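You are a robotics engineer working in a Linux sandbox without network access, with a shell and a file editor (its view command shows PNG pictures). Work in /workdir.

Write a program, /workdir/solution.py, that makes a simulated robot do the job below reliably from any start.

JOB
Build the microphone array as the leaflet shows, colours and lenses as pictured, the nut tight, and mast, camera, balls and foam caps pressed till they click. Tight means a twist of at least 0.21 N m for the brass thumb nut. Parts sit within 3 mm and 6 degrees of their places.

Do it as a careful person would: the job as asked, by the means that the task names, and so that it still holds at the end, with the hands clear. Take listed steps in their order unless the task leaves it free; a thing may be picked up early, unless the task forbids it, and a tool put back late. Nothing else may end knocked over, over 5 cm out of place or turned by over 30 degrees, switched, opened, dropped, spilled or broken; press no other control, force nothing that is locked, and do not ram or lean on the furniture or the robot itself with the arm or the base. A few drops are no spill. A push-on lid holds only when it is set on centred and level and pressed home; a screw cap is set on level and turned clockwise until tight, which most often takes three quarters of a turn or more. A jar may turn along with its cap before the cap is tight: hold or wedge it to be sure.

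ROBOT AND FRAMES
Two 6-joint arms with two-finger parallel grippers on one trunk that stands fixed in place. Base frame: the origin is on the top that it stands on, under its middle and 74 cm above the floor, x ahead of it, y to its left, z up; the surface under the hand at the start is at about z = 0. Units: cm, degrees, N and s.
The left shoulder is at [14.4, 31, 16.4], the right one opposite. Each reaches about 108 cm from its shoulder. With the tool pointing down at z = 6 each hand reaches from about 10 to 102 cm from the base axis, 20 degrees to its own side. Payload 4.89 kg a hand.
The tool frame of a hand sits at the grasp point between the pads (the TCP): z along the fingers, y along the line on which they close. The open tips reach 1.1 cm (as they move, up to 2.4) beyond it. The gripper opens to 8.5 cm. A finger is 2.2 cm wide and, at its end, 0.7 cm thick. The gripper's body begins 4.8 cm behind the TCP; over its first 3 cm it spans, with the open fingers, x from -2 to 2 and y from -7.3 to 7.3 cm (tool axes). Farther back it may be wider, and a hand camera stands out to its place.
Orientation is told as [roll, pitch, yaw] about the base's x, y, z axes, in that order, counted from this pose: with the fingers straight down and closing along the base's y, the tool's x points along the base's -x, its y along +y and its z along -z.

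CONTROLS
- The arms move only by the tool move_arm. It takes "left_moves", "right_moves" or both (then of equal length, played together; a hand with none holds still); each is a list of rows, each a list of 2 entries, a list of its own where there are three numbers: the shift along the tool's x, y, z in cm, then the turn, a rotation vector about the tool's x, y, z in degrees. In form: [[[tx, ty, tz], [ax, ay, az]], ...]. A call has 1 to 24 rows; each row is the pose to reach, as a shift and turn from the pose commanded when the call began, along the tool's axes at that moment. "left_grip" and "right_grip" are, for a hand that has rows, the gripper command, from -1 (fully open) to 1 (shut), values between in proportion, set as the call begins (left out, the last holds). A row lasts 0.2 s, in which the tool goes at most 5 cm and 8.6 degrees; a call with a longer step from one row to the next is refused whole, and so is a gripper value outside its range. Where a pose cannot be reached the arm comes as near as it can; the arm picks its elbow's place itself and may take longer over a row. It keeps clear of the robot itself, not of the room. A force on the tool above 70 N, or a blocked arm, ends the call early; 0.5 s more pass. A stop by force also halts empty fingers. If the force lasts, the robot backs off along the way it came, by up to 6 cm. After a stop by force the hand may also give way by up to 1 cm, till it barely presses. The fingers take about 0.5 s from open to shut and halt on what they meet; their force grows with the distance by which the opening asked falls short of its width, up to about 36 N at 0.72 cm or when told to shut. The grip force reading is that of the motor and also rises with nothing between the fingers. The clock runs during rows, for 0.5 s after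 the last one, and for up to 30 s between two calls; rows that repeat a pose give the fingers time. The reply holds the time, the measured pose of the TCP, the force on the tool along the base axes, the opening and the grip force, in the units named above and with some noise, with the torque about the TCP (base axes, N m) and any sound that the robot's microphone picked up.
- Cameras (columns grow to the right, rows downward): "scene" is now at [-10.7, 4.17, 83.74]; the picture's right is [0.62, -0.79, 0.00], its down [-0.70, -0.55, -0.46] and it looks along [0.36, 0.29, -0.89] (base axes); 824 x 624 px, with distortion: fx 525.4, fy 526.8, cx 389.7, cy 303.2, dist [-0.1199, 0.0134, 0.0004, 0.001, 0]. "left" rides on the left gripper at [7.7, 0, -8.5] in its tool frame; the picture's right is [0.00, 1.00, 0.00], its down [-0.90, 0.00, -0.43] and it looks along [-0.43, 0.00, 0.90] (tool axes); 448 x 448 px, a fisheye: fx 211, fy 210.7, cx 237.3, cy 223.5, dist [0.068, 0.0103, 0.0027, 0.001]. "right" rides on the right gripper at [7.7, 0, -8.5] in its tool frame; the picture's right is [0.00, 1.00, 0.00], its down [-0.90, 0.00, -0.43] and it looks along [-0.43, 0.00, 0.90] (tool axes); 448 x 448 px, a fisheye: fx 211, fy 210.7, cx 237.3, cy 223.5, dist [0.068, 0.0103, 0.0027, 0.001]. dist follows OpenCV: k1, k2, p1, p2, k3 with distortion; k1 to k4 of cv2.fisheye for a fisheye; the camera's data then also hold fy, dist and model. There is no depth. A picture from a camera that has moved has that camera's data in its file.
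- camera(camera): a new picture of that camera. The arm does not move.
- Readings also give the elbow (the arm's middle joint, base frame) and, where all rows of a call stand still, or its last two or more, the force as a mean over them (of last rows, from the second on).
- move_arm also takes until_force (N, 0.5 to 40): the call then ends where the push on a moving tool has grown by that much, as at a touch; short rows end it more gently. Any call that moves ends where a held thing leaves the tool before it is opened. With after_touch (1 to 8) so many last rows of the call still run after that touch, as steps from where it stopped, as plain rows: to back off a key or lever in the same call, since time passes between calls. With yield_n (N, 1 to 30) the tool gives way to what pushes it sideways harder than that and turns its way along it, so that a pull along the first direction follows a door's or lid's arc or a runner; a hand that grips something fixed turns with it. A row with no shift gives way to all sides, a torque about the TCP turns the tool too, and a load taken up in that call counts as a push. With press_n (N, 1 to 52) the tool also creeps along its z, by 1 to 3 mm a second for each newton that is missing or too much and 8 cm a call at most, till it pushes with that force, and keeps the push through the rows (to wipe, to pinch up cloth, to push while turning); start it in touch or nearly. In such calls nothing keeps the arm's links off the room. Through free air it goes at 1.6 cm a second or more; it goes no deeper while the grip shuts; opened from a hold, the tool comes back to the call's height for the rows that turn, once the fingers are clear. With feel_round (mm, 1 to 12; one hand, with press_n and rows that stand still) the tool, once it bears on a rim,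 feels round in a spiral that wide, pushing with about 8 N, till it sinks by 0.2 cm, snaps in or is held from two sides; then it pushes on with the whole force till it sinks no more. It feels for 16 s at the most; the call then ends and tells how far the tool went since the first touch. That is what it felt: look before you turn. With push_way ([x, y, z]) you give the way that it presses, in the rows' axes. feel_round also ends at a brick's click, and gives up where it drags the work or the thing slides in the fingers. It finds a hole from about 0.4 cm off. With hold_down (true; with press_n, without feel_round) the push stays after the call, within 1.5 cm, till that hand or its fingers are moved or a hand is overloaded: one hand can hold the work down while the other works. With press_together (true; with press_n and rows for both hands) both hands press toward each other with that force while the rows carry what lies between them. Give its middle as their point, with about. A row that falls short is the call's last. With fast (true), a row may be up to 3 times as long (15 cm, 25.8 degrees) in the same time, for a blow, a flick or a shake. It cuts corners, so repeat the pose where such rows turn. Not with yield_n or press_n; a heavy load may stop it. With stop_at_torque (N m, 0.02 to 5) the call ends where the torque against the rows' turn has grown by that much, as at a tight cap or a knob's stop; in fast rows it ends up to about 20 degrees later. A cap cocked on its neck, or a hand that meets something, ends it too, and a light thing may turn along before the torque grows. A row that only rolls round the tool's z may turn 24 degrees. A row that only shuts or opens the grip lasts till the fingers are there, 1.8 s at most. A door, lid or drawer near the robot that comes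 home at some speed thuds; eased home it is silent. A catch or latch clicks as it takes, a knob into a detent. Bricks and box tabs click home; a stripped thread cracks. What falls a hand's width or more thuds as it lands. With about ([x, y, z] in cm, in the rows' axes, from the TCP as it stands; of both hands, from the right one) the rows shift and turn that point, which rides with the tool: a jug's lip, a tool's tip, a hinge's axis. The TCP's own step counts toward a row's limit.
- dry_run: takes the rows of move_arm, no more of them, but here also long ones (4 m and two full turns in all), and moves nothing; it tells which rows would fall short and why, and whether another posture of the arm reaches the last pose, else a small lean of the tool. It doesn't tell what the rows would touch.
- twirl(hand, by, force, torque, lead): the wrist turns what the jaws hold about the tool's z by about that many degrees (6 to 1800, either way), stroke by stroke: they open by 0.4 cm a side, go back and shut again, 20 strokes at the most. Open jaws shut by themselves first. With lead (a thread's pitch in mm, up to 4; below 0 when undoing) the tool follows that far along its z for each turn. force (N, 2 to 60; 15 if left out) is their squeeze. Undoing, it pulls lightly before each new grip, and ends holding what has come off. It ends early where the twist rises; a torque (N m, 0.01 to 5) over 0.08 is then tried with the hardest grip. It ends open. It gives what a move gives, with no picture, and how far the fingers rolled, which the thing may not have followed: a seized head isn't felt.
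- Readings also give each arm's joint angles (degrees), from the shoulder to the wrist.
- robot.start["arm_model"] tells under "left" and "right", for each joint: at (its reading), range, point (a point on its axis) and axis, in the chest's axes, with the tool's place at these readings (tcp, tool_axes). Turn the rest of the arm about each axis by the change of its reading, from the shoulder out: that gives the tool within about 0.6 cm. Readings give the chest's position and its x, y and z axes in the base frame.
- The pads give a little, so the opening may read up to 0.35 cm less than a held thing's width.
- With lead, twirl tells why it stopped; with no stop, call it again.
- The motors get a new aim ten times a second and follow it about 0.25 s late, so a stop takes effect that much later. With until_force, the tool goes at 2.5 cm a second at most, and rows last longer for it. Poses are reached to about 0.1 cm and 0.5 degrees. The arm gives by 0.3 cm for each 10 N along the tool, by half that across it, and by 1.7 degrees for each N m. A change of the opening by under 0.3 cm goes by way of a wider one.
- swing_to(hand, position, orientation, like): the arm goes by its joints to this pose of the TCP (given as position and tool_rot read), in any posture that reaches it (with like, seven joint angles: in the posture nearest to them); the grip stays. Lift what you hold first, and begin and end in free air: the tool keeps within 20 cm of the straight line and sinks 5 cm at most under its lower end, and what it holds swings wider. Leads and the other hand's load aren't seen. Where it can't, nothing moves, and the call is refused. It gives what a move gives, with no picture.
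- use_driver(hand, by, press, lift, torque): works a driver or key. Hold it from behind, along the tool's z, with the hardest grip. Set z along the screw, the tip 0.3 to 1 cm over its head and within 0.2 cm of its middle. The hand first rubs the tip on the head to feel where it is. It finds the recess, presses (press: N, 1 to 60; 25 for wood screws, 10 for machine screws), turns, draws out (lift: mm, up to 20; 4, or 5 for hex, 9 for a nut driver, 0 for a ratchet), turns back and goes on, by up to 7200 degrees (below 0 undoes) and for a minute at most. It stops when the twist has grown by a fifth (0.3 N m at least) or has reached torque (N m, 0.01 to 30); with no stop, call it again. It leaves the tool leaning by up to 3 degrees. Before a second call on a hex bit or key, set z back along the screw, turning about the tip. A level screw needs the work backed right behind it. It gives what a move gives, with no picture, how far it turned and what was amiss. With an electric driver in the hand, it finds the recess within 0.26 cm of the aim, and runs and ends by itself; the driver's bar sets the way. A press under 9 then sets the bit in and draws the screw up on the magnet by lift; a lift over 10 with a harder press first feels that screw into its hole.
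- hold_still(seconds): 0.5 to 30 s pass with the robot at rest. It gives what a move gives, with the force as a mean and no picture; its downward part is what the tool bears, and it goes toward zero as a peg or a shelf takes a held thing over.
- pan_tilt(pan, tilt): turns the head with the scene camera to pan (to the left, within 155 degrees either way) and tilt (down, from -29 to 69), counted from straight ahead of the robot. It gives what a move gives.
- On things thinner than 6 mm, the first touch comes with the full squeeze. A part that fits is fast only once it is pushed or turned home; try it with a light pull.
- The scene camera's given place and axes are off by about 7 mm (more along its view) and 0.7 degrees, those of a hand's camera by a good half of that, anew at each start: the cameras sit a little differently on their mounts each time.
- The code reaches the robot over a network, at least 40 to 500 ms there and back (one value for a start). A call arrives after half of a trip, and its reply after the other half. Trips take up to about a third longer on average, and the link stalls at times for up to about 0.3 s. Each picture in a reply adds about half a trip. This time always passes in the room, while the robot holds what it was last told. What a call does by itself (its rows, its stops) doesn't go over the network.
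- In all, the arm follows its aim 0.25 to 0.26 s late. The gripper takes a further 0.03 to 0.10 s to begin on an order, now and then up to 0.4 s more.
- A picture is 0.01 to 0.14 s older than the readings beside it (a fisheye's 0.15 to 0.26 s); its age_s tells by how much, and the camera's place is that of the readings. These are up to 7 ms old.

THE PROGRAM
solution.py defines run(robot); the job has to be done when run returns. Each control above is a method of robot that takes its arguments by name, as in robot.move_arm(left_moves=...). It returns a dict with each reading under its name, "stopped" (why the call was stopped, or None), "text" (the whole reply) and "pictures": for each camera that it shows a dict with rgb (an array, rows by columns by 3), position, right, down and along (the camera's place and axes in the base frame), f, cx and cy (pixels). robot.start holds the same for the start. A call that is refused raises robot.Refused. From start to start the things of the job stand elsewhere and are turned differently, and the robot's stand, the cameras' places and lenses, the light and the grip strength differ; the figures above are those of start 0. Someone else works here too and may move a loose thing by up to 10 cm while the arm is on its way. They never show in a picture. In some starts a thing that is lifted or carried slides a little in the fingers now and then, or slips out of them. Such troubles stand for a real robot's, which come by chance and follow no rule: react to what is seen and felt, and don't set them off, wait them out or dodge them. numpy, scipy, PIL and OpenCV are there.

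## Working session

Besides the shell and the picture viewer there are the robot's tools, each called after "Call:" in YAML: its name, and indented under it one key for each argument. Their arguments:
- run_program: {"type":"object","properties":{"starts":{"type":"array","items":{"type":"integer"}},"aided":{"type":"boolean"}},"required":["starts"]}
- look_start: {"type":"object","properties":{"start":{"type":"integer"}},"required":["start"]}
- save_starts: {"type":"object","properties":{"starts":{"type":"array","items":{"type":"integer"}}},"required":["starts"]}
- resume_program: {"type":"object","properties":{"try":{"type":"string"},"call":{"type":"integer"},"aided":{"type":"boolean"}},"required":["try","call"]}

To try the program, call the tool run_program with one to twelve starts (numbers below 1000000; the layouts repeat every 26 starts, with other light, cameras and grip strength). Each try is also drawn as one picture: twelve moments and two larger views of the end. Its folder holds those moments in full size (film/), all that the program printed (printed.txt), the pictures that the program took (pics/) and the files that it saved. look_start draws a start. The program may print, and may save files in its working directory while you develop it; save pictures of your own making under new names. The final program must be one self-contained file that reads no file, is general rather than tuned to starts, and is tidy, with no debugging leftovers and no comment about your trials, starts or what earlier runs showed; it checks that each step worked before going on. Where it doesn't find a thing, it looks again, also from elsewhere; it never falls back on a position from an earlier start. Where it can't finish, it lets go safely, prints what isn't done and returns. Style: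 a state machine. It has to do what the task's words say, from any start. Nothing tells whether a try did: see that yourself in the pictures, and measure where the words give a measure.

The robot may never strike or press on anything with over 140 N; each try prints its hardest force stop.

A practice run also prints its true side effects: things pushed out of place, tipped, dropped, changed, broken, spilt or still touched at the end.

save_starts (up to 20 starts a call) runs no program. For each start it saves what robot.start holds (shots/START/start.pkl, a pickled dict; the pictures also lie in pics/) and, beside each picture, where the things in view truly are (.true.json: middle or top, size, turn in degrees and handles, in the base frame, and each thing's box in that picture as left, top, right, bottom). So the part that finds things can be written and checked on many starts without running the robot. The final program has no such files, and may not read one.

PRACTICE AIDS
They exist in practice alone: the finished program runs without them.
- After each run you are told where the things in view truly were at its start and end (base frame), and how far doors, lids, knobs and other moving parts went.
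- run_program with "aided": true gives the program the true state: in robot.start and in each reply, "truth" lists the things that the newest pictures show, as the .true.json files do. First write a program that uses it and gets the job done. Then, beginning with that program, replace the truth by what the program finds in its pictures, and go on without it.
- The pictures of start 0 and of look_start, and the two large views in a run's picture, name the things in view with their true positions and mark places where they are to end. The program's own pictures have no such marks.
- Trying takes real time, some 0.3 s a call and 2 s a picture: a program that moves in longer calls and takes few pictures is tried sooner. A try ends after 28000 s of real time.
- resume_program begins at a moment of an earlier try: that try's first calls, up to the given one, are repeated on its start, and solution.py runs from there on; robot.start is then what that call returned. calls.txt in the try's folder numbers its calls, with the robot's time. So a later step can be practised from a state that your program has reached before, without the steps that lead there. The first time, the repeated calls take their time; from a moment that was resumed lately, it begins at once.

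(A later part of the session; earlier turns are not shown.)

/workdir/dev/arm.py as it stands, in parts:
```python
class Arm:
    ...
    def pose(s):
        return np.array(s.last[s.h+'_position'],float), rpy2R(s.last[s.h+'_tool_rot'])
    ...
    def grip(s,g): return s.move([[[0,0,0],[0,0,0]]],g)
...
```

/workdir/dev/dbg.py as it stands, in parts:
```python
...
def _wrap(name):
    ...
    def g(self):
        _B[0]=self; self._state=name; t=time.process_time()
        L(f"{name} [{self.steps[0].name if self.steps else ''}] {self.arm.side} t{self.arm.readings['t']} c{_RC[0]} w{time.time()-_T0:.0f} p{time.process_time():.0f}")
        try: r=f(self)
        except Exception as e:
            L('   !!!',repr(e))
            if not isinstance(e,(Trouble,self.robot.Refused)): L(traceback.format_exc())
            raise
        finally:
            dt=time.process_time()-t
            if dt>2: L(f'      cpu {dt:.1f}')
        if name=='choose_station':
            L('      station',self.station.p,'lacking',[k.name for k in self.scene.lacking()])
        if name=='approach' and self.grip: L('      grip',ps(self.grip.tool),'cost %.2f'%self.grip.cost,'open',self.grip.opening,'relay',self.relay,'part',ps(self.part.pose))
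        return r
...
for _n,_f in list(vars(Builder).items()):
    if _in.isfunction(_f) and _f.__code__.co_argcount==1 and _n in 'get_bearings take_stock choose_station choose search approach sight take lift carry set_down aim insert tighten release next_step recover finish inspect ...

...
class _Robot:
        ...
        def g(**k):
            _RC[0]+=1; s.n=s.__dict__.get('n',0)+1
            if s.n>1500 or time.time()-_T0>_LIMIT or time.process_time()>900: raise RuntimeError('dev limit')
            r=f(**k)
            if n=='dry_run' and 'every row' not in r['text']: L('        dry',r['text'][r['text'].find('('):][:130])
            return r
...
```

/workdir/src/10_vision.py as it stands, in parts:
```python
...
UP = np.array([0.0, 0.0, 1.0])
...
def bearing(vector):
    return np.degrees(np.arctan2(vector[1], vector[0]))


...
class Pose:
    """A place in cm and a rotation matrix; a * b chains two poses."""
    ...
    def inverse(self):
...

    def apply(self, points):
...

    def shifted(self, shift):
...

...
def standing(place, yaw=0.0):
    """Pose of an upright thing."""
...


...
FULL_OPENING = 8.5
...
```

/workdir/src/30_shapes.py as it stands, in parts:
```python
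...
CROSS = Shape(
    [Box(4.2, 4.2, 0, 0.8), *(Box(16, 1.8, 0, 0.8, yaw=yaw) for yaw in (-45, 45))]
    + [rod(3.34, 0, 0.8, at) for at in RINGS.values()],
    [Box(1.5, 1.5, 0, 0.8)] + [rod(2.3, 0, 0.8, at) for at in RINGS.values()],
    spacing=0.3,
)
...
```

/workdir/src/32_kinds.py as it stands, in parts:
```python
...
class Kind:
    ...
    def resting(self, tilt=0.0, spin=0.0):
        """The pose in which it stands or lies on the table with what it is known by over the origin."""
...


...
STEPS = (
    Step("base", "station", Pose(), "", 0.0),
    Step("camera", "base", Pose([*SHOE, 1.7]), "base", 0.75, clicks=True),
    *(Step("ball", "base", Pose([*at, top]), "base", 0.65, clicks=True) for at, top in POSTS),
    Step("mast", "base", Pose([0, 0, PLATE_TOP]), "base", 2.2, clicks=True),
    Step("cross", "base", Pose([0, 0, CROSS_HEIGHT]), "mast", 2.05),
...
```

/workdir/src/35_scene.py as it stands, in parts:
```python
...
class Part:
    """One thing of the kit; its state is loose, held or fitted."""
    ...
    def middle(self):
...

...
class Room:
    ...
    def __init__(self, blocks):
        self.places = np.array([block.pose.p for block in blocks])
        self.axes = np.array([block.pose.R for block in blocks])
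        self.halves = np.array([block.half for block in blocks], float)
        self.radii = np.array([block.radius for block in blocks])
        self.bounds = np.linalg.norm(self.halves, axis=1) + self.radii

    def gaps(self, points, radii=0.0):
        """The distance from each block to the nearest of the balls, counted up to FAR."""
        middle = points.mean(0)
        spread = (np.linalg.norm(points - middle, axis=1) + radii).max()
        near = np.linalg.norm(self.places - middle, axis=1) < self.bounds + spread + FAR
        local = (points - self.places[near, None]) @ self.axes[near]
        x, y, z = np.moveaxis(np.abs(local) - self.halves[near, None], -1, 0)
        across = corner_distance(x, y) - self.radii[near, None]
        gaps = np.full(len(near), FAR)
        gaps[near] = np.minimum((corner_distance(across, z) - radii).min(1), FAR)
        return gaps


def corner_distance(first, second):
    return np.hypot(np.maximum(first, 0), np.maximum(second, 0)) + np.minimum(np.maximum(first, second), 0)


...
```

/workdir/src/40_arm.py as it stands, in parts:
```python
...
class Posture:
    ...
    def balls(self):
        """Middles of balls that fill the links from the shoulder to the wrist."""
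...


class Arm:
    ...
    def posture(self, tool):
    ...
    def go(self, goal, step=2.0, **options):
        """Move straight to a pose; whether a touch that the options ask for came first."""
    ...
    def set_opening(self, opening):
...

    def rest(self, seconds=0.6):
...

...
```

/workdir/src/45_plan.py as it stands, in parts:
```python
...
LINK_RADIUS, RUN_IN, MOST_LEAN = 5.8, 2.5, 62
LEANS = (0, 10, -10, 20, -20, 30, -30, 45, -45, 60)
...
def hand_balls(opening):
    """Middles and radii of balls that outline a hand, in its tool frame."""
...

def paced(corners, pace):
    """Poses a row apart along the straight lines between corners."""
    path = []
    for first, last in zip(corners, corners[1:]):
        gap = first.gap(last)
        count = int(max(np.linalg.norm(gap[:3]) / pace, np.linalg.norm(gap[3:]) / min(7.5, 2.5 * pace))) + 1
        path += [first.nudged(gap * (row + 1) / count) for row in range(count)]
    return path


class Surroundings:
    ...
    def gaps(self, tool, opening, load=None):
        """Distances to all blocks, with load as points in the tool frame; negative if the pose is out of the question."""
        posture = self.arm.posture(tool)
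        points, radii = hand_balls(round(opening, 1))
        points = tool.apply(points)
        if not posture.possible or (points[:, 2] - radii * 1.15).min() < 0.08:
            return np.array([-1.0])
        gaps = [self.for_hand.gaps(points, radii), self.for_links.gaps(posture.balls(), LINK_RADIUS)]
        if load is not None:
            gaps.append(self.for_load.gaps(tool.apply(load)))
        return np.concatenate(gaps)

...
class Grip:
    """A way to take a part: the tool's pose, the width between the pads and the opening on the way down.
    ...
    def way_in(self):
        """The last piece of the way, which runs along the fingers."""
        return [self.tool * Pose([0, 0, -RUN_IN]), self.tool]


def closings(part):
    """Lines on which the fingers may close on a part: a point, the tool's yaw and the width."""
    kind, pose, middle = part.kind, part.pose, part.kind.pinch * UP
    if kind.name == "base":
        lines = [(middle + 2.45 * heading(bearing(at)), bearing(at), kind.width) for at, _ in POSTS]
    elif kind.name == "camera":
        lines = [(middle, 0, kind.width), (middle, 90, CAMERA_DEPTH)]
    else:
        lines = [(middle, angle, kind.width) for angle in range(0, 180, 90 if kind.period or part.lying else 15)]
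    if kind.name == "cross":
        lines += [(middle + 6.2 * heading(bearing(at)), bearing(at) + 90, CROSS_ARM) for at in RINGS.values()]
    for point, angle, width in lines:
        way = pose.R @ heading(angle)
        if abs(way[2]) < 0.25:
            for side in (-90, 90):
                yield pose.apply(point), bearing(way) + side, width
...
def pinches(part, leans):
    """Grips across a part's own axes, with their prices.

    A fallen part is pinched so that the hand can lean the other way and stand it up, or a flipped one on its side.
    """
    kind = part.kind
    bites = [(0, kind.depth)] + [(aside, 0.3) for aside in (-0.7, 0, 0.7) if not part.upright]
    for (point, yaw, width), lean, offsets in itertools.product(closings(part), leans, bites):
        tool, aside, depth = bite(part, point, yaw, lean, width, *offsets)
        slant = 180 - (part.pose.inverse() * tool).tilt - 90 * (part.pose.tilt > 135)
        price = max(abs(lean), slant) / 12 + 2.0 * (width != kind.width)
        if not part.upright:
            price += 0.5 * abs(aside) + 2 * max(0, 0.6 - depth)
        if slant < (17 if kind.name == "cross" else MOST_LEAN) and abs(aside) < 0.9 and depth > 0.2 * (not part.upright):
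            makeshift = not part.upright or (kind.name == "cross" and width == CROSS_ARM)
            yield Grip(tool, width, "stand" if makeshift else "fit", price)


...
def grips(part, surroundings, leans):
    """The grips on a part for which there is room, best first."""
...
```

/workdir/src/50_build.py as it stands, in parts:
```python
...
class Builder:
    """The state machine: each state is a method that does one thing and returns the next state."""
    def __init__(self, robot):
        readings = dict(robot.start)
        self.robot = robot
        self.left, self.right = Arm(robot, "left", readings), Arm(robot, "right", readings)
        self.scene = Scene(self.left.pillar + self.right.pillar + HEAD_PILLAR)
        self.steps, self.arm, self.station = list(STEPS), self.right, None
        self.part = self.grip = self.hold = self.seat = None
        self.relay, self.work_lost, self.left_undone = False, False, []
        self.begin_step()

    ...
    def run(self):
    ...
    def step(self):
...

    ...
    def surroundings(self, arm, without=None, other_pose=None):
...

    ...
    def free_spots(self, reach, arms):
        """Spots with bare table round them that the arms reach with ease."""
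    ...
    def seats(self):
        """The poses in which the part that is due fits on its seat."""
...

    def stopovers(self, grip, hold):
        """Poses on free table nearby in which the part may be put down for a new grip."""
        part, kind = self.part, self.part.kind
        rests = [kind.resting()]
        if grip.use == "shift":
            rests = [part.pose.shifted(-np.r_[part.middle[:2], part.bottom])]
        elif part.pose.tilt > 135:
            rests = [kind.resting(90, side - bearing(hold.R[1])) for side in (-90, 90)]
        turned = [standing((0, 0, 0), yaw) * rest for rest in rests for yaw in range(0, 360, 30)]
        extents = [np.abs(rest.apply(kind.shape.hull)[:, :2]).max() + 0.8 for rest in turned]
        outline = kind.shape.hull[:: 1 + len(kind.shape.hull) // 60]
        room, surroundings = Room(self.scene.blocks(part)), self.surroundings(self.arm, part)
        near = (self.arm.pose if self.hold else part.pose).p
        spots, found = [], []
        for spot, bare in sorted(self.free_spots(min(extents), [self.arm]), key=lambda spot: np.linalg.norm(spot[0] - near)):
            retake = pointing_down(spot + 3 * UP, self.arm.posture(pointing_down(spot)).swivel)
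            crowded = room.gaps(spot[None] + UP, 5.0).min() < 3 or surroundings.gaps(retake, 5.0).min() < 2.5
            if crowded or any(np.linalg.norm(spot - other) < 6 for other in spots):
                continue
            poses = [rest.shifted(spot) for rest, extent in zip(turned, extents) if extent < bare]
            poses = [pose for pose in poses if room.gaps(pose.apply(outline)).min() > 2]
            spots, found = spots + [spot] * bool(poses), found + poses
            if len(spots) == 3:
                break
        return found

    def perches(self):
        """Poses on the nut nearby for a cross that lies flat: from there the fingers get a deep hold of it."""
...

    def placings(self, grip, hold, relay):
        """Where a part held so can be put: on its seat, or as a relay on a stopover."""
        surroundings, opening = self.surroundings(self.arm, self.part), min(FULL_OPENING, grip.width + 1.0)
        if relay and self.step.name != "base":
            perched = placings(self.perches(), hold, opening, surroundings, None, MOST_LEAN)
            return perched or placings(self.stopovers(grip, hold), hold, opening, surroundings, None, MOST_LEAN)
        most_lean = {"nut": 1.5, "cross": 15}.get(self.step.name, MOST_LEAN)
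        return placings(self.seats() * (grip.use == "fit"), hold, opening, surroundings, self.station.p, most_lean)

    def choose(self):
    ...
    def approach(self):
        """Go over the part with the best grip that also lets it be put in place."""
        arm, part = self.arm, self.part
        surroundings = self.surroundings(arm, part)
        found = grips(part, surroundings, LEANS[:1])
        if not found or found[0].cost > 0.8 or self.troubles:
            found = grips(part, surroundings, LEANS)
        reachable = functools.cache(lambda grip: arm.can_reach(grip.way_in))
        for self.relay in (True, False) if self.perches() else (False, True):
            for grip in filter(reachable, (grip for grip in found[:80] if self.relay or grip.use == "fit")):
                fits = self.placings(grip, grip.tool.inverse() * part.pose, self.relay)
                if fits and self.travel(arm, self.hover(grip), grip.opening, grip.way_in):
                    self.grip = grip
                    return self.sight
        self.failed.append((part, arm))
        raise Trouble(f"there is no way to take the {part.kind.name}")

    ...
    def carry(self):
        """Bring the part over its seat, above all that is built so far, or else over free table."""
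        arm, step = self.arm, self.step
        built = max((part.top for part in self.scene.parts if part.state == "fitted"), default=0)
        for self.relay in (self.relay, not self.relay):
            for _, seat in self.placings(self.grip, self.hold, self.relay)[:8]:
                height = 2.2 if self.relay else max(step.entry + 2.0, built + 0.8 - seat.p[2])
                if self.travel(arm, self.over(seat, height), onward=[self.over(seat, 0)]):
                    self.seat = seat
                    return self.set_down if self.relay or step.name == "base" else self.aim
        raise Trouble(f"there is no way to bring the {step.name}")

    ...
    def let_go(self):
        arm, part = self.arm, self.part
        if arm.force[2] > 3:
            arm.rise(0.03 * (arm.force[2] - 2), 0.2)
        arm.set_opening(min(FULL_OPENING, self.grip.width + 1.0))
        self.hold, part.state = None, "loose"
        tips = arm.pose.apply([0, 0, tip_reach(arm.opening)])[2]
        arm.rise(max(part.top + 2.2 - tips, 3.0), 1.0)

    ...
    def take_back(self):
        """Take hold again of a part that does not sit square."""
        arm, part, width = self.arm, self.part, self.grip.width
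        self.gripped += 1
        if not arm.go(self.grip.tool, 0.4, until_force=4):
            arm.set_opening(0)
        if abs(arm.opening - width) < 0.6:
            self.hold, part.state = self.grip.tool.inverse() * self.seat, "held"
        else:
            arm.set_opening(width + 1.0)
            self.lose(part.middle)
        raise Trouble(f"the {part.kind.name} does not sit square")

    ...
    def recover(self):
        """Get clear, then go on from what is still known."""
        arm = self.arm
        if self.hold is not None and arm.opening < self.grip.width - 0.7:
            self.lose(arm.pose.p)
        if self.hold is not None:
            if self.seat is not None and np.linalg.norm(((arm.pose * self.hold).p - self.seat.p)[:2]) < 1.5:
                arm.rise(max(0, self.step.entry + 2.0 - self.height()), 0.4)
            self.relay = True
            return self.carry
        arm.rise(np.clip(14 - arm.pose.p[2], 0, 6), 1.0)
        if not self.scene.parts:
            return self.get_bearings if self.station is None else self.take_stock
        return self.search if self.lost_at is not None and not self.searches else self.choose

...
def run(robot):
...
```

```bash
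cd /workdir && cat > /tmp/e.py <<'E'
from dev.ed import sub
sub('45_plan.py','''def paced(corners, pace):''','''def table_gap(tool, opening):
    """How far a hand stays over the table."""
    points, radii = hand_balls(round(opening, 1))
    return (tool.apply(points)[:, 2] - 1.15 * radii).min()


def paced(corners, pace):''')
sub('45_plan.py','''        points, radii = hand_balls(round(opening, 1))
        points = tool.apply(points)
        if not posture.possible or (points[:, 2] - radii * 1.15).min() < 0.08:
            return np.array([-1.0])
        gaps = [self.for_hand.gaps(points, radii), self.for_links.gaps(posture.balls(), LINK_RADIUS)]
''','''        if not posture.possible or table_gap(tool, opening) < 0.08:
            return np.array([-1.0])
        points, radii = hand_balls(round(opening, 1))
        gaps = [self.for_hand.gaps(tool.apply(points), radii), self.for_links.gaps(posture.balls(), LINK_RADIUS)]
''')
sub('45_plan.py','''        return [self.tool * Pose([0, 0, -RUN_IN]), self.tool]

''','''        return [self.tool * Pose([0, 0, -RUN_IN]), self.tool]

    @property
    def release(self):
        """The opening with which the part is let go."""
        return min(FULL_OPENING, self.width + 1.0)

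    def rests(self, part, hold):
        """The poses over the origin in which the part can be put down; a flipped one is let go on its side, just over the table."""
        rests, most_lift = [part.kind.resting()], 0.0
        if self.use == "shift":
            rests, most_lift = [part.pose.shifted(-np.r_[part.middle[:2], part.bottom])], 0.8
        elif part.pose.tilt > 135:
            rests, most_lift = [part.kind.resting(90, side - bearing(hold.R[1])) for side in (-90, 90)], 0.8
        lifts = [max(0.0, 0.09 - table_gap(rest * hold.inverse(), self.release)) for rest in rests]
        return [rest.shifted(lift * UP) for rest, lift in zip(rests, lifts) if lift <= most_lift]

''')
sub('45_plan.py','''            yield Grip(tool, width, "stand" if makeshift else "fit", price)
''','''            grip = Grip(tool, width, "stand" if makeshift else "fit", price)
            if part.upright or grip.rests(part, tool.inverse() * part.pose):
                yield grip
''')
sub('50_build.py','''        rests = [kind.resting()]
        if grip.use == "shift":
            rests = [part.pose.shifted(-np.r_[part.middle[:2], part.bottom])]
        elif part.pose.tilt > 135:
            rests = [kind.resting(90, side - bearing(hold.R[1])) for side in (-90, 90)]
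        turned = [standing((0, 0, 0), yaw) * rest for rest in rests for yaw in range(0, 360, 30)]
''','''        turned = [standing((0, 0, 0), yaw) * rest for rest in grip.rests(part, hold) for yaw in range(0, 360, 30)]
''')
sub('50_build.py','''sorted(self.free_spots(min(extents), [self.arm]), key=lambda spot: np.linalg.norm(spot[0] - near)):''','''sorted(free, key=lambda spot: np.linalg.norm(spot[0] - near)):''')
sub('50_build.py','''        spots, found = [], []
''','''        free, spots, found = self.free_spots(min(extents, default=np.inf), [self.arm]), [], []
''')
sub('50_build.py','''self.surroundings(self.arm, self.part), min(FULL_OPENING, grip.width + 1.0)''','''self.surroundings(self.arm, self.part), grip.release''')
sub('50_build.py','''arm.set_opening(min(FULL_OPENING, self.grip.width + 1.0))''','''arm.set_opening(self.grip.release)''')
sub('50_build.py','''        arm, part, width = self.arm, self.part, self.grip.width
''','''        arm, part = self.arm, self.part
''')
sub('50_build.py','''abs(arm.opening - width) < 0.6''','''abs(arm.opening - self.grip.width) < 0.6''')
sub('50_build.py','''arm.set_opening(width + 1.0)''','''arm.set_opening(self.grip.release)''')
E
PYTHONPATH=$PYTHONPATH:/workdir python3 /tmp/e.py; sed -i "s/verify check'/verify check take_back'/" dev/dbg.py; OMP_NUM_THREADS=1 timeout 400 python3 -m dev.t51; cat dev/sim.py
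```

```text
('038_start33', 301) ball [(array([38.63, -3.13,  0.88]), 80)] approach sight [right stand yaw 0 lean 45 w 1.8 cost 6.5 t4] take lift carry set_down [[26.17 -3.17  1.54] t90] search 5s
('038_start59', 534) mount [(array([28.1 , 13.44,  1.5 ]), 90)] approach sight [right shift yaw 15 lean 0 w 1.9 cost 10.7 t9] take lift carry set_down [[22.16 -0.37  1.5 ] t90] search 10s
('038_start66', 335) ball [(array([33.47,  0.91,  0.88]), 80)] approach sight [right shift yaw -90 lean 0 w 1.9 cost 7.0 t16] take lift carry set_down [[31.16 -4.6   0.65] t80] search 17s
('038_start11', 560) mount [(array([12.7, 12.5,  0.9]), 0), (array([39.72, 30.47,  0.9 ]), 180)] approach sight [right fit yaw 45 lean 0 w 3.0 cost 0.3 t1] take lift carry aim insert release 2s
('038_start11', 645) mount [(array([39.72, 30.47,  0.9 ]), 180)] approach sight [right shift yaw -15 lean 0 w 3.0 cost 8.6 t5] take lift carry set_down [[44.1  14.04  1.8 ] t180] search 6s
from dev.use import *
import dev.use as U, io, contextlib
S=pickle.load(open('dev/scenes.pkl','rb'))
class Robot:
    class Refused(Exception): pass
    def __init__(s):
        s.P={'left':pointing_down([39.9,51,33.8]),'right':pointing_down([38.4,6,31.7])}; s.w={'left':8.5,'right':8.5}; s.n=0; s.rows=0; s.log=[]
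        s.start={**s.rep(),'arm_model':{'left':{'point':[[6,42,0]]},'right':{'point':[[6,-42,0]]}},'chest position':[0,0,16.4]}
    def rep(s,text='',stopped=None):
        r={'text':text,'stopped':stopped}; s.n+=1
        for h,P in s.P.items():
            r[h+'_position']=P.p.copy(); r[h+'_tool_rot']=Rotation.from_matrix(P.R@DOWN).as_euler('xyz',degrees=True); r[h+'_grip_width']=s.w[h]; r[h+'_contact_force']=[0,0,0]; r[h+'_moment']=[0,0,0]; r[h+'_finger_force']=30
        return r
    def move_arm(s,**k):
        h='left' if 'left_moves' in k else 'right'; rows=np.array(k[h+'_moves']); s.rows+=len(rows)
        d=np.diff(np.r_[np.zeros((1,2,3)),rows],axis=0); assert len(rows)<=24 and np.linalg.norm(d[:,0],axis=1).max()<5 and np.linalg.norm(d[:,1],axis=1).max()<8.6,d
        s.P[h]=s.P[h]*Pose().nudged(rows[-1].ravel())
        if h+'_grip' in k: s.w[h]=s.b.grip.width if k[h+'_grip']>0.99 else (1-k[h+'_grip'])*4.25
        if 'until_force' in k and s.b.hold is not None:
            z=(s.P[h]*s.b.hold).p[2]-s.b.seat.p[2]
            if z<0: s.P[h]=s.P[h].shifted(-z*UP); return s.rep('heard: snap','touch')
        return s.rep()
    def dry_run(s,**k): s.n+=1; return {'text':'every row'}
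    def hold_still(s,**k): return s.rep()
    def twirl(s,**k): return {**s.rep('','torque asked'),'fingers rolled':2160}
U.fit_shape=lambda v,sh,pose,*a,**k: Fit(pose,1,100)
U.tone_share=lambda *a,**k:1.0
U.face_forward=lambda v,p:p
U.calibrate=lambda v,m:(m,0.01)
class FV:
    eye=np.array([0,0,30.])
    def remount(s,m): pass
U.Arm.look=lambda s:FV()
def job(n,verbose=False,edit=None):
    r=Robot(); b=r.b=Builder(r); sc=b.scene; t=time.time(); out=[]
    def leaf(v): sc.leaflet=[Block(Pose(p,R),h,rr) for p,R,h,rr in S[n][1]]; return True
    def chart(v): sc.free_table=S[n][2 if sc.parts else 3]
    def review(v,*a,**k):
        if not sc.parts:
            sc.parts=[Part(KIT[k],Pose(p,R)) for k,p,R in S[n][0]]; sc.place_rack()
            if edit: edit(sc)
    sc.find_leaflet,sc.chart_table,sc.review=leaf,chart,review
    tk=b.take
    def take():
        lean=round(180-b.grip.tool.tilt)
        if lean or b.relay or b.grip.cost>2.5: out.append('%s%s l%d c%.1f%s'%(b.step.name[:5],b.arm.side[0].upper(),lean,b.grip.cost,' RELAY'*b.relay))
        return tk()
    b.take=take
    sd=b.set_down
    def set_down():
        if b.relay: out.append('set %s'%b.seat.p[:2].round())
        return sd()
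    b.set_down=set_down
    f=io.StringIO()
    with contextlib.redirect_stdout(f): b.run()
    print(n,'%.0fs'%(time.time()-t),r.n,'calls',r.rows,'rows',b.station.p[:2].round(),'edge',round(sc.aside[0].pose.p[1]+40),' | '.join(out),f.getvalue()[:300].replace('\n','; '),flush=True)
if __name__=='__main__':
    import multiprocessing as mp
    mp.Pool(2).map(job,[int(a) for a in sys.argv[1:]] or range(26),1)
```

```bash
cd /workdir && time OMP_NUM_THREADS=1 timeout 550 python3 -m dev.sim 2>&1 | cut -c1-170
```

```text
1 71s 389 calls 2427 rows [47. -5.] edge -34 crossL l0 c1.6 RELAY | set [28. 72.] 
0 76s 396 calls 2460 rows [49. -3.] edge -33 crossL l10 c2.0 RELAY | set [16. 74.] 
3 67s 400 calls 2462 rows [52. -2.] edge -34 crossL l0 c1.5 RELAY | set [17. 74.] 
2 86s 396 calls 2461 rows [45. -2.] edge -34 crossL l10 c2.3 RELAY | set [23. 75.] | mountR l10 c1.2 
4 86s 394 calls 2429 rows [47. -5.] edge -34 mastL l10 c2.3 | crossL l10 c2.2 RELAY | set [17. 76.] 
5 76s 390 calls 2443 rows [47. -5.] edge -34 crossL l10 c3.4 RELAY | set [28. 73.] 
6 76s 411 calls 2602 rows [47. -7.] edge -33 ballR l10 c1.2 | mastL l10 c1.9 | crossL l10 c2.2 RELAY | set [18. 75.] 
7 105s 399 calls 2434 rows [46.  1.] edge -30 crossL l10 c3.5 RELAY | set [23. 74.] 
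8 78s 388 calls 2398 rows [47.  0.] edge -30 crossL l10 c3.5 RELAY | set [24. 78.] | capR l10 c1.0 
9 65s 384 calls 2393 rows [47. -5.] edge -34 mastL l10 c2.5 | crossL l10 c1.9 RELAY | set [23. 78.] 
10 82s 395 calls 2399 rows [47. -4.] edge -33 crossL l0 c1.5 RELAY | set [15. 73.] 
11 68s 391 calls 2434 rows [47. -5.] edge -34 crossL l10 c4.4 RELAY | set [36. 66.] 
13 70s 385 calls 2433 rows [53. -1.] edge -33 crossL l10 c2.1 RELAY | set [23. 74.] 
real	9m10.023s
user	0m0.589s
sys	0m0.091s
```

```bash
cd /workdir && ps aux --sort=-%cpu | head -5 | cut -c1-150; cat > dev/t54.py <<'E'
from dev.sim import *
import cProfile,pstats
cProfile.run('job(1)','/tmp/p.out')
pstats.Stats('/tmp/p.out').sort_stats('cumtime').print_stats(32)
E
OMP_NUM_THREADS=1 timeout 300 python3 -m dev.t54 | cut -c1-140 | grep -v '^$'
```

```text
USER       PID %CPU %MEM    VSZ   RSS TTY      STAT START   TIME COMMAND
root         1  0.5  0.3  63768 13184 ?        S<Ll 11:31   0:11 /process_api --firecracker-init --addr 0.0.0.0:2024 --max-ws-buffer-size 32768 --bloc
root       432  0.3  0.0      0     0 ?        I    11:31   0:07 [kdamond.0]
root        15  0.0  0.0      0     0 ?        I    11:31   0:01 [rcu_preempt]
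1 72s 389 calls 2427 rows [47. -5.] edge -34 crossL l0 c1.6 RELAY | set [28. 72.] 
Tue Dec 22 12:05:47 2026    /tmp/p.out
         20863010 function calls (20859658 primitive calls) in 72.316 seconds
   Ordered by: cumulative time
   List reduced from 418 to 32 due to restriction <32>
   ncalls  tottime  percall  cumtime  percall filename:lineno(function)
        1    0.000    0.000   72.339   72.339 {built-in method builtins.exec}
        1    0.000    0.000   72.339   72.339 <string>:1(<module>)
        1    0.000    0.000   72.339   72.339 /workdir/dev/sim.py:34(job)
        1    0.002    0.002   72.337   72.337 /workdir/src/50_build.py:35(run)
    23125    1.597    0.000   56.199    0.002 /workdir/src/45_plan.py:48(gaps)
      108    0.004    0.000   54.172    0.502 /workdir/src/45_plan.py:227(grips)
     2515    0.210    0.000   54.161    0.022 /workdir/src/45_plan.py:231(with_room)
     8842    0.380    0.000   53.208    0.006 /workdir/src/45_plan.py:59(crowding)
    59697   23.695    0.000   46.398    0.001 /workdir/src/35_scene.py:209(gaps)
       22    0.003    0.000   38.980    1.772 /workdir/src/50_build.py:282(choose)
       21    0.001    0.000   22.003    1.048 /workdir/src/50_build.py:311(approach)
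   119394   17.401    0.000   17.401    0.000 /workdir/src/35_scene.py:222(corner_distance)
    56915    2.467    0.000   12.913    0.000 /workdir/src/40_arm.py:70(posture)
       21    0.001    0.000    7.857    0.374 /workdir/src/50_build.py:398(carry)
       42    0.001    0.000    7.559    0.180 /workdir/src/50_build.py:273(placings)
       42    0.026    0.001    7.432    0.177 /workdir/src/45_plan.py:251(placings)
       75    0.002    0.000    7.324    0.098 /workdir/src/50_build.py:71(travel)
       75    0.009    0.000    6.641    0.089 /workdir/src/45_plan.py:77(route)
     2768    0.004    0.000    6.127    0.002 {built-in method builtins.all}
      622    0.004    0.000    5.247    0.008 /workdir/src/45_plan.py:81(clear)
     3296    0.011    0.000    5.241    0.002 /workdir/src/45_plan.py:82(<genexpr>)
    26464    0.666    0.000    4.354    0.000 /workdir/src/40_arm.py:38(balls)
     4139    0.026    0.000    2.824    0.001 /workdir/src/45_plan.py:232(<genexpr>)
   600064    2.265    0.000    2.265    0.000 {method 'reduce' of 'numpy.ufunc' objects}
        1    0.001    0.001    2.097    2.097 /workdir/src/50_build.py:177(choose_station)
     5082    0.148    0.000    1.495    0.000 /workdir/src/45_plan.py:194(pinches)
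77297/73957    0.035    0.000    1.466    0.000 {built-in method builtins.max}
```

```bash
cd /workdir && cat > /tmp/e.py <<'E'
from dev.ed import sub
sub('35_scene.py','''        self.axes = np.array([block.pose.R for block in blocks])
''','''        self.axes = np.array([block.pose.R.T for block in blocks])
''')
sub('35_scene.py','''        local = (points - self.places[near, None]) @ self.axes[near]
        x, y, z = np.moveaxis(np.abs(local) - self.halves[near, None], -1, 0)
''','''        local = (self.axes[near].reshape(-1, 3) @ points.T).reshape(-1, 3, len(points))
        local -= self.axes[near] @ self.places[near, :, None]
        x, y, z = np.moveaxis(np.abs(local) - self.halves[near, :, None], 1, 0)
''')
sub('35_scene.py','''np.hypot(np.maximum(first, 0), np.maximum(second, 0))''','''np.sqrt(np.maximum(first, 0) ** 2 + np.maximum(second, 0) ** 2)''')
E
PYTHONPATH=$PYTHONPATH:/workdir python3 /tmp/e.py; grep -n "\.axes" src/*.py | grep -v "self.axes" | head; OMP_NUM_THREADS=1 timeout 300 python3 -m dev.sim 1 12 | cut -c1-140; cat src/*.py > solution.py; python3 -m py_compile solution.py; python3 -m pyflakes solution.py 2>&1 | head; awk 'length>130' solution.py | wc -l; cat src/00_head.py
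```

```text
1 49s 389 calls 2427 rows [47. -5.] edge -34 crossL l0 c1.6 RELAY | set [28. 72.] 
12 57s 491 calls 2591 rows [46. -2.] edge -34 crossL l10 c2.0 RELAY | set [29. 73.] | crossL l0 c0.1 RELAY | set [29. 73.] | crossL l0 c0.1 
python3.13: No module named pyflakes
2
"""Builds the microphone array of the leaflet with two arms and their hand cameras."""

import dataclasses
import functools
import heapq
import itertools

import cv2
import numpy as np
from scipy import ndimage, optimize
from scipy.spatial.transform import Rotation, Slerp
```

```bash
cd /workdir && head -12 dev/use.py; cat > dev/t55.py <<'E'
from dev.sim import *
import dev.sim as S_
tr=U.Builder.travel
def tr2(self,arm,goal,opening=None,onward=()):
    r=tr(self,arm,goal,opening,onward)
    if self.steps and self.step.name=='cross': sys.stderr.write(f'travel {arm.side} {goal.p.round(1)} {goal.yaw:.0f} {r}\n')
    return r
U.Builder.travel=tr2
pl=U.Builder.placings
def pl2(self,g,h,relay):
    r=pl(self,g,h,relay)
    if self.step.name=='cross': sys.stderr.write(f'placings {g.use} relay {relay} n {len(r)} part {self.part.middle.round(1)} perches {len(self.perches())}\n')
    return r
U.Builder.placings=pl2
U.STEPS=U.STEPS[:7]
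job(12)
E
OMP_NUM_THREADS=1 timeout 300 python3 -m dev.t55 2>&1 | cut -c1-400 | uniq -c | head -50
```

```text
import sys,glob,pickle,json,time
sys.path.insert(0,'/workdir')
for f in sorted(glob.glob('/workdir/src/*.py')): exec(compile(open(f).read(),f,'exec'))
from dev.show import mont
np.set_printoptions(precision=2,suppress=True,linewidth=200)
def oldviews(run,idx,mount=np.zeros(6)):
    log=pickle.load(open(glob.glob(f'/workdir/runs/{run:03d}_*/log.pkl')[0],'rb'))
    if idx is None: idx=range(len(log))
    return [View(log[i][2],mount,Pose(*log[i][3]),log[i][4]) for i in idx]
def overlay(v,items,centre=None,r=45,size=448,g=0.7,flip=False,screens=()):
    if centre is None:
        sh,po=items[0]; centre=po.apply((sh.hull.min(0)+sh.hull.max(0))/2)
      1 placings fit relay True n 27 part [26.7 60.2  0.4] perches 6
      1 travel left [26.7 60.7  8.9] 91 True
      1 placings fit relay True n 27 part [26.7 60.2  0.4] perches 6
      1 travel left [29.4 73.5  4.7] 90 True
      1 placings fit relay True n 35 part [29.4 73.3  0.4] perches 6
      1 travel left [29.4 73.3  8.8] 90 True
      1 placings fit relay True n 35 part [29.4 73.3  0.4] perches 6
      1 travel left [29.4 73.3  4.5] 90 True
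      1 placings fit relay True n 35 part [29.4 73.3  0.4] perches 6
      1 travel left [29.4 73.3  8.8] 90 True
      1 placings fit relay True n 35 part [29.4 73.3  0.4] perches 6
      1 travel left [29.4 73.3  4.5] 90 True
      1 placings fit relay True n 35 part [29.4 73.3  0.4] perches 6
      1 travel left [29.4 73.3  8.8] 90 True
      1 placings fit relay True n 35 part [29.4 73.3  0.4] perches 0
      1 travel left [29.4 73.3  4.5] 90 True
      1 placings fit relay False n 1 part [29.4 73.3  0.4] perches 0
      1 travel left [29.4 73.3  8.8] 90 True
      1 placings fit relay False n 1 part [29.4 73.3  0.4] perches 0
      1 travel left [45.9 -1.7 16.1] -0 True
      1 12 17s 233 calls 1409 rows [46. -2.] edge -34 crossL l10 c2.0 RELAY | set [29. 73.] | crossL l0 c0.1 RELAY | set [29. 73.] | crossL l0 c0.1 RELAY | set [29. 73.] | crossL l0 c0.1 RELAY | set [29. 73.] 
```

```bash
cd /workdir && grep -n "relay" src/50_build.py dev/*.py | grep -v "^dev/t" | cut -c1-200; cat > /tmp/e.py <<'E'
from dev.ed import sub
sub('50_build.py','''    def placings(self, grip, hold, relay):
        """Where a part held so can be put: on its seat, or as a relay on a stopover."""
        surroundings, opening = self.surroundings(self.arm, self.part), grip.release
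        if relay and self.step.name != "base":
            perched = placings(self.perches(), hold, opening, surroundings, None, MOST_LEAN)
            return perched or placings(self.stopovers(grip, hold), hold, opening, surroundings, None, MOST_LEAN)
        most_lean = {"nut": 1.5, "cross": 15}.get(self.step.name, MOST_LEAN)
        return placings(self.seats() * (grip.use == "fit"), hold, opening, surroundings, self.station.p, most_lean)
''','''    def placings(self, grip, hold, target):
        """Where a part held so can be put on a target: its "seat", or for a new grip a "perch" or the "table"."""
        surroundings = self.surroundings(self.arm, self.part)
        if target == "seat" or self.step.name == "base":
            most_lean = {"nut": 1.5, "cross": 15}.get(self.step.name, MOST_LEAN)
            return placings(self.seats() * (grip.use == "fit"), hold, grip.release, surroundings, self.station.p, most_lean)
        poses = self.perches() if target == "perch" else self.stopovers(grip, hold)
        return placings(poses, hold, grip.release, surroundings, None, MOST_LEAN)
''')
sub('50_build.py','''        for self.relay in (True, False) if self.perches() else (False, True):
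            for grip in filter(reachable, (grip for grip in found[:80] if self.relay or grip.use == "fit")):
                fits = self.placings(grip, grip.tool.inverse() * part.pose, self.relay)
''','''        for self.target in ("perch", "seat", "table") if self.perches() else ("seat", "table"):
            for grip in filter(reachable, (grip for grip in found[:80] if self.target != "seat" or grip.use == "fit")):
                fits = self.placings(grip, grip.tool.inverse() * part.pose, self.target)
''')
sub('50_build.py','''        for self.relay in (self.relay, not self.relay):
            for _, seat in self.placings(self.grip, self.hold, self.relay)[:8]:
                height = 2.2 if self.relay else max(step.entry + 2.0, built + 0.8 - seat.p[2])
''','''        for self.target in dict.fromkeys((self.target, "table", "seat")):
            for _, seat in self.placings(self.grip, self.hold, self.target)[:8]:
                height = max(step.entry + 2.0, built + 0.8 - seat.p[2]) if self.target == "seat" else 2.2
''')
sub('50_build.py','''return self.set_down if self.relay or step.name == "base" else self.aim''','''return self.aim if self.target == "seat" and step.guide else self.set_down''')
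sub('50_build.py','''            self.relay = True
''','''            self.target = "table"
''')
sub('50_build.py','''self.relay, self.work_lost, self.left_undone = False, False, []''','''self.target, self.work_lost, self.left_undone = "seat", False, []''')
E
PYTHONPATH=$PYTHONPATH:/workdir python3 /tmp/e.py; sed -i "s/'relay',self.relay/'target',self.target/" dev/dbg.py; sed -i "s/self\.relay/self.target!='seat'/" dev/drop.py; sed -i "s/b\.relay/(b.target!='seat')/g" dev/sim.py; grep -n relay src/*.py; OMP_NUM_THREADS=1 timeout 400 python3 -m dev.sim 12 14 15 16 17 18 | cut -c1-200
```

```text
src/50_build.py:28:        self.relay, self.work_lost, self.left_undone = False, False, []
src/50_build.py:273:    def placings(self, grip, hold, relay):
src/50_build.py:274:        """Where a part held so can be put: on its seat, or as a relay on a stopover."""
src/50_build.py:276:        if relay and self.step.name != "base":
src/50_build.py:319:        for self.relay in (True, False) if self.perches() else (False, True):
src/50_build.py:320:            for grip in filter(reachable, (grip for grip in found[:80] if self.relay or grip.use == "fit")):
src/50_build.py:321:                fits = self.placings(grip, grip.tool.inverse() * part.pose, self.relay)
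src/50_build.py:402:        for self.relay in (self.relay, not self.relay):
src/50_build.py:403:            for _, seat in self.placings(self.grip, self.hold, self.relay)[:8]:
src/50_build.py:404:                height = 2.2 if self.relay else max(step.entry + 2.0, built + 0.8 - seat.p[2])
src/50_build.py:407:                    return self.set_down if self.relay or step.name == "base" else self.aim
src/50_build.py:574:            self.relay = True
dev/dbg.py:71:        if name=='approach' and self.grip: L('      grip',ps(self.grip.tool),'cost %.2f'%self.grip.cost,'open',self.grip.opening,'relay',self.relay,'part',ps(self.part.pose))
dev/drop.py:18:    if self.hold is None or self._state!='carry' or name not in _PLAN or self.relay: return _travel(self,arm,goal,opening,onward)
dev/sim.py:46:        if lean or b.relay or b.grip.cost>2.5: out.append('%s%s l%d c%.1f%s'%(b.step.name[:5],b.arm.side[0].upper(),lean,b.grip.cost,' RELAY'*b.relay))
dev/sim.py:51:        if b.relay: out.append('set %s'%b.seat.p[:2].round())
12 14s 226 calls 1175 rows [46. -2.] edge -34 crossL l10 c3.0 RELAY | set [13. 60.] approach: there is no way to take the cross; approach: there is no way to take the cross; approach: there is no way 
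14 51s 393 calls 2447 rows [48. -4.] edge -34 crossL l10 c3.6 RELAY | set [28. 77.] 
15 39s 400 calls 2532 rows [ 48. -12.] edge -33 crossL l10 c1.9 RELAY | set [37. 65.] 
16 44s 395 calls 2529 rows [56. -3.] edge -34 crossL l10 c2.0 RELAY | set [38. 74.] | capR l10 c1.2 
17 47s 399 calls 2600 rows [57. -3.] edge -33 ballR l10 c1.4 | crossL l10 c2.1 RELAY | set [15. 73.] | crossL l10 c1.1 
18 58s 396 calls 2462 rows [47. -5.] edge -34 crossL l10 c2.4 RELAY | set [38. 72.] | capR l10 c1.1 
```

```bash
cd /workdir && sed -i 's/^U.STEPS=.*/U.STEPS=U.STEPS[:7]; U.MOST_TROUBLES=2/' dev/t55.py; OMP_NUM_THREADS=1 timeout 300 python3 -m dev.t55 2>&1 | cut -c1-200 | uniq -c | head -40; diff <(sed -n '/^def closings/,/^def placings/p' /tmp/src_0915/45_plan.py) /dev/null | cut -c3- | head -90; sed -n '/def perches/,/def choose/p' /tmp/src_0915/50_build.py; ls -d runs/*start12
```

```text
      4 placings fit relay perch n 0 part [26.7 60.2  0.4] perches 6
      1 placings stand relay perch n 0 part [26.7 60.2  0.4] perches 6
      1 placings stand relay perch n 2 part [26.7 60.2  0.4] perches 6
      1 travel left [31.5 65.   9.2] 46 True
      1 placings stand relay perch n 2 part [26.7 60.2  0.4] perches 6
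      1 travel left [18.5 63.6  6.4] 30 True
      6 placings stand relay table n 0 part [13.  60.4  1.9] perches 0
      1 travel left [-2. 86. 48.] 130 True
      1 12 9s 194 calls 1167 rows [46. -2.] edge -34 crossL l10 c3.0 RELAY | set [13. 60.] approach: there is no way to take the cross; approach: there is no way to take the cross; Not done: fitting the cross
59d0
def closings(part):
    """Lines on which the fingers may close on a part: a point, the tool's yaw and the width."""
    kind, pose, middle = part.kind, part.pose, part.kind.pinch * UP
    if kind.name == "base":
        lines = [(middle + 2.45 * heading(bearing(at)), bearing(at), kind.width) for at, _ in POSTS]
    elif kind.name == "camera":
        lines = [(middle, 0, kind.width), (middle, 90, CAMERA_DEPTH)]
    else:
        lines = [(middle, angle, kind.width) for angle in range(0, 180, 90 if kind.period or part.lying else 15)]
    if kind.name == "cross":
        lines += [(middle + 6.2 * heading(bearing(at)), bearing(at) + 90, CROSS_ARM) for at in RINGS.values()]
    for point, angle, width in lines:
        way = pose.R @ heading(angle)
        if abs(way[2]) < 0.25:
            for side in (-90, 90):
                yield pose.apply(point), bearing(way) + side, width


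def pinches(part, leans):
    """Poses of the tool with a part between the pads and the tips off the table, with the width and a price.

    A fallen part is pinched so that the hand can lean the other way and stand it up, or a flipped one on its side.
    """
    kind = part.kind
    bites = [(0, kind.depth)] + [(aside, 0.3) for aside in (-0.7, 0, 0.7) if not part.upright]
    for (point, yaw, width), lean, (aside, depth) in itertools.product(closings(part), leans, bites):
        tool = pointing_down(point, yaw, lean)
        tips = tool.apply([aside, 0, depth])
        tips[2] = max(tips[2], 0.15 + 1.1 * abs(tool.R[2, 0]))
        aside, _, depth = (tips - point) @ tool.R
        tool.p = tips - tip_reach(width) * tool.R[:, 2]
        slant = 180 - (part.pose.inverse() * tool).tilt - 90 * (part.pose.tilt > 135)
        price = max(abs(lean), slant) / 12 + 2.0 * (width != kind.width)
        if not part.upright:
            price += 0.5 * abs(aside) + 2 * max(0, 0.6 - depth)
        if slant < (17 if kind.name == "cross" else MOST_LEAN) and abs(aside) < 0.9 and depth > 0.2 * (not part.upright):
            yield tool, width, price


def grips(part, surroundings, leans):
    """The grips on a part for which there is room, best first."""
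    arm, own, found = surroundings.arm, Room(part.blocks), []
    for tool, width, price in pinches(part, leans):
        if not arm.posture(tool).possible:
            continue
        price += abs(arm.posture(tool).roll - arm.posture(arm.pose).roll) / 600
        makeshift = not part.upright or (part.kind.name == "cross" and width == CROSS_ARM)
        choices = []
        for spare, risk in ((1.5, 0.0), (0.8, 0.5)):
            opening = min(FULL_OPENING, width + spare)
            points, radii = hand_balls(round(opening, 1))
            if own.gaps(tool.apply(points), radii).min() > 0.08:
                cost = surroundings.crowding(tool, opening, -tool.R[:, 2]) + price + risk
                choices.append(Grip(tool, width, opening, makeshift, cost))
        found += sorted(choices, key=lambda grip: grip.cost)[:1]
    return sorted((grip for grip in found if np.isfinite(grip.cost)), key=lambda grip: grip.cost)


def placings(seats, hold, opening, surroundings, facing, most_lean):
    def perches(self):
        """Poses on the nut nearby for a cross that lies flat: from there the fingers get a deep hold of it."""
        part = self.part
        if part.kind.name != "cross" or part.middle[2] > 1 or self.gripped > 3:
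            return []
        nuts = [nut for nut in self.scene.named("nut", "loose") if np.linalg.norm(nut.middle - part.middle) < 32]
        poses = [standing([*nut.middle[:2], nut.top], yaw) for nut in nuts if not nut.lying for yaw in range(0, 360, 15)]
        room = self.surroundings(self.arm, part).for_load
        return [pose for pose in poses if room.gaps(pose.apply(CROSS.hull[::5]) + 2.2 * UP).min() > 2]

    def placings(self, hold, width, relay):
        surroundings, opening = self.surroundings(self.arm, self.part), min(FULL_OPENING, width + 1.0)
        if relay and self.step.name != "base":
            perched = placings(self.perches(), hold, opening, surroundings, None, MOST_LEAN)
            return perched or placings(self.stopovers(hold), hold, opening, surroundings, None, MOST_LEAN)
        most_lean = {"nut": 1.5, "cross": 15}.get(self.step.name, MOST_LEAN)
        return placings(self.seats(), hold, opening, surroundings, self.station.p, most_lean)

    def choose(self):
runs/020_start12
runs/032_start12
```

```bash
cd /workdir && cat > /tmp/e.py <<'E'
from dev.ed import sub
sub('50_build.py','''    def perches(self):
''','''    def find_perches(self, surroundings):
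''')
sub('50_build.py','''        room = self.surroundings(self.arm, part).for_load
        return [pose for pose in poses if room.gaps(pose.apply(CROSS.hull[::5]) + 2.2 * UP).min() > 2]
''','''        poses = [pose for pose in poses if surroundings.for_load.gaps(pose.apply(CROSS.hull[::5]) + 2.2 * UP).min() > 2]

        def leads_on(pose):
            retakes = grips(Part(part.kind, pose), surroundings, LEANS[:3])
            return any(self.placings(grip, grip.tool.inverse() * pose, "seat") for grip in retakes)

        return list(filter(leads_on, poses))
''')
sub('50_build.py','''poses = self.perches() if target''','''poses = self.perches if target''')
sub('50_build.py','''        for self.target in ("perch", "seat", "table") if self.perches() else ("seat", "table"):
''','''        self.perches = self.find_perches(surroundings)
        for self.target in ("perch", "seat", "table") if self.perches else ("seat", "table"):
''')
sub('50_build.py','''self.target, self.work_lost, self.left_undone = "seat", False, []''','''self.target, self.perches, self.work_lost, self.left_undone = "seat", [], False, []''')
E
PYTHONPATH=$PYTHONPATH:/workdir python3 /tmp/e.py; cat > dev/sim7.py <<'E'
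from dev.sim import *
U.STEPS=U.STEPS[:8]
import multiprocessing as mp
mp.Pool(2).map(job,[int(a) for a in sys.argv[1:]] or range(26),1)
E
OMP_NUM_THREADS=1 timeout 500 python3 -m dev.sim7 | cut -c1-160
```

```text
1 13s 213 calls 1341 rows [47. -5.] edge -34 crossL l0 c1.6 RELAY | set [28. 72.] 
0 14s 216 calls 1391 rows [49. -3.] edge -33 crossL l10 c2.0 RELAY | set [16. 74.] 
2 16s 217 calls 1390 rows [45. -2.] edge -34 crossL l10 c2.3 RELAY | set [23. 75.] 
3 16s 220 calls 1384 rows [52. -2.] edge -34 crossL l0 c1.5 RELAY | set [17. 74.] 
4 15s 219 calls 1363 rows [47. -5.] edge -34 mastL l10 c2.3 | crossL l10 c2.2 RELAY | set [17. 76.] 
5 16s 215 calls 1362 rows [47. -5.] edge -34 crossL l10 c3.4 RELAY | set [28. 73.] 
6 17s 226 calls 1422 rows [47. -7.] edge -33 ballR l10 c1.2 | mastL l10 c1.9 | crossL l10 c2.2 RELAY | set [18. 75.] 
7 16s 215 calls 1345 rows [46.  1.] edge -30 crossL l10 c3.5 RELAY | set [23. 74.] 
8 14s 212 calls 1346 rows [47.  0.] edge -30 crossL l10 c3.5 RELAY | set [24. 78.] 
9 13s 210 calls 1324 rows [47. -5.] edge -34 mastL l10 c2.5 | crossL l10 c1.9 RELAY | set [23. 78.] 
11 11s 214 calls 1360 rows [47. -5.] edge -34 crossL l10 c4.4 RELAY | set [36. 66.] 
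10 14s 217 calls 1350 rows [47. -4.] edge -33 crossL l0 c1.5 RELAY | set [15. 73.] 
12 11s 269 calls 1335 rows [46. -2.] edge -34 crossL l10 c2.0 | nutL l20 c3.1 RELAY | set [26. 75.] 
13 17s 210 calls 1364 rows [53. -1.] edge -33 crossL l10 c2.1 RELAY | set [23. 74.] 
14 15s 218 calls 1399 rows [48. -4.] edge -34 crossL l10 c3.6 RELAY | set [28. 77.] 
15 18s 218 calls 1379 rows [48. -6.] edge -33 crossL l10 c1.9 RELAY | set [37. 65.] 
16 15s 209 calls 1367 rows [56. -3.] edge -34 crossL l10 c2.0 RELAY | set [38. 74.] 
18 12s 219 calls 1389 rows [47. -5.] edge -34 crossL l10 c2.4 RELAY | set [38. 72.] 
17 18s 221 calls 1444 rows [57. -3.] edge -33 ballR l10 c1.4 | crossL l10 c2.1 RELAY | set [15. 73.] | crossL l10 c1.1 
19 11s 271 calls 1320 rows [50. -3.] edge -34 nutL l20 c2.7 RELAY | set [20. 78.] 
20 16s 214 calls 1306 rows [47. -5.] edge -34 crossL l10 c2.2 RELAY | set [27. 74.] 
21 20s 215 calls 1367 rows [57. -3.] edge -34 crossL l0 c1.4 RELAY | set [16. 71.] 
22 15s 214 calls 1345 rows [48. -4.] edge -34 crossL l10 c2.1 RELAY | set [25. 77.] 
23 20s 215 calls 1368 rows [53. -3.] edge -34 mastL l10 c2.3 | crossL l10 c3.6 RELAY | set [39. 68.] 
24 19s 222 calls 1452 rows [51.  2.] edge -30 ballR l10 c1.7 | mastL l10 c2.1 | crossL l10 c2.0 RELAY | set [16. 77.] 
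25 15s 221 calls 1415 rows [49.  3.] edge -29 crossL l10 c2.0 RELAY | set [24. 82.] 
```

```bash
cd /workdir && cat src/*.py > solution.py; python3 -m py_compile solution.py; cp -r src /workdir/src_1215; df -h /workdir | tail -1; free -m | head -2
```

```text
/dev/vda        252G  2.5G   79G   3% /
               total        used        free      shared  buff/cache   available
Mem:            3984         338        3550          13         316        3646
```

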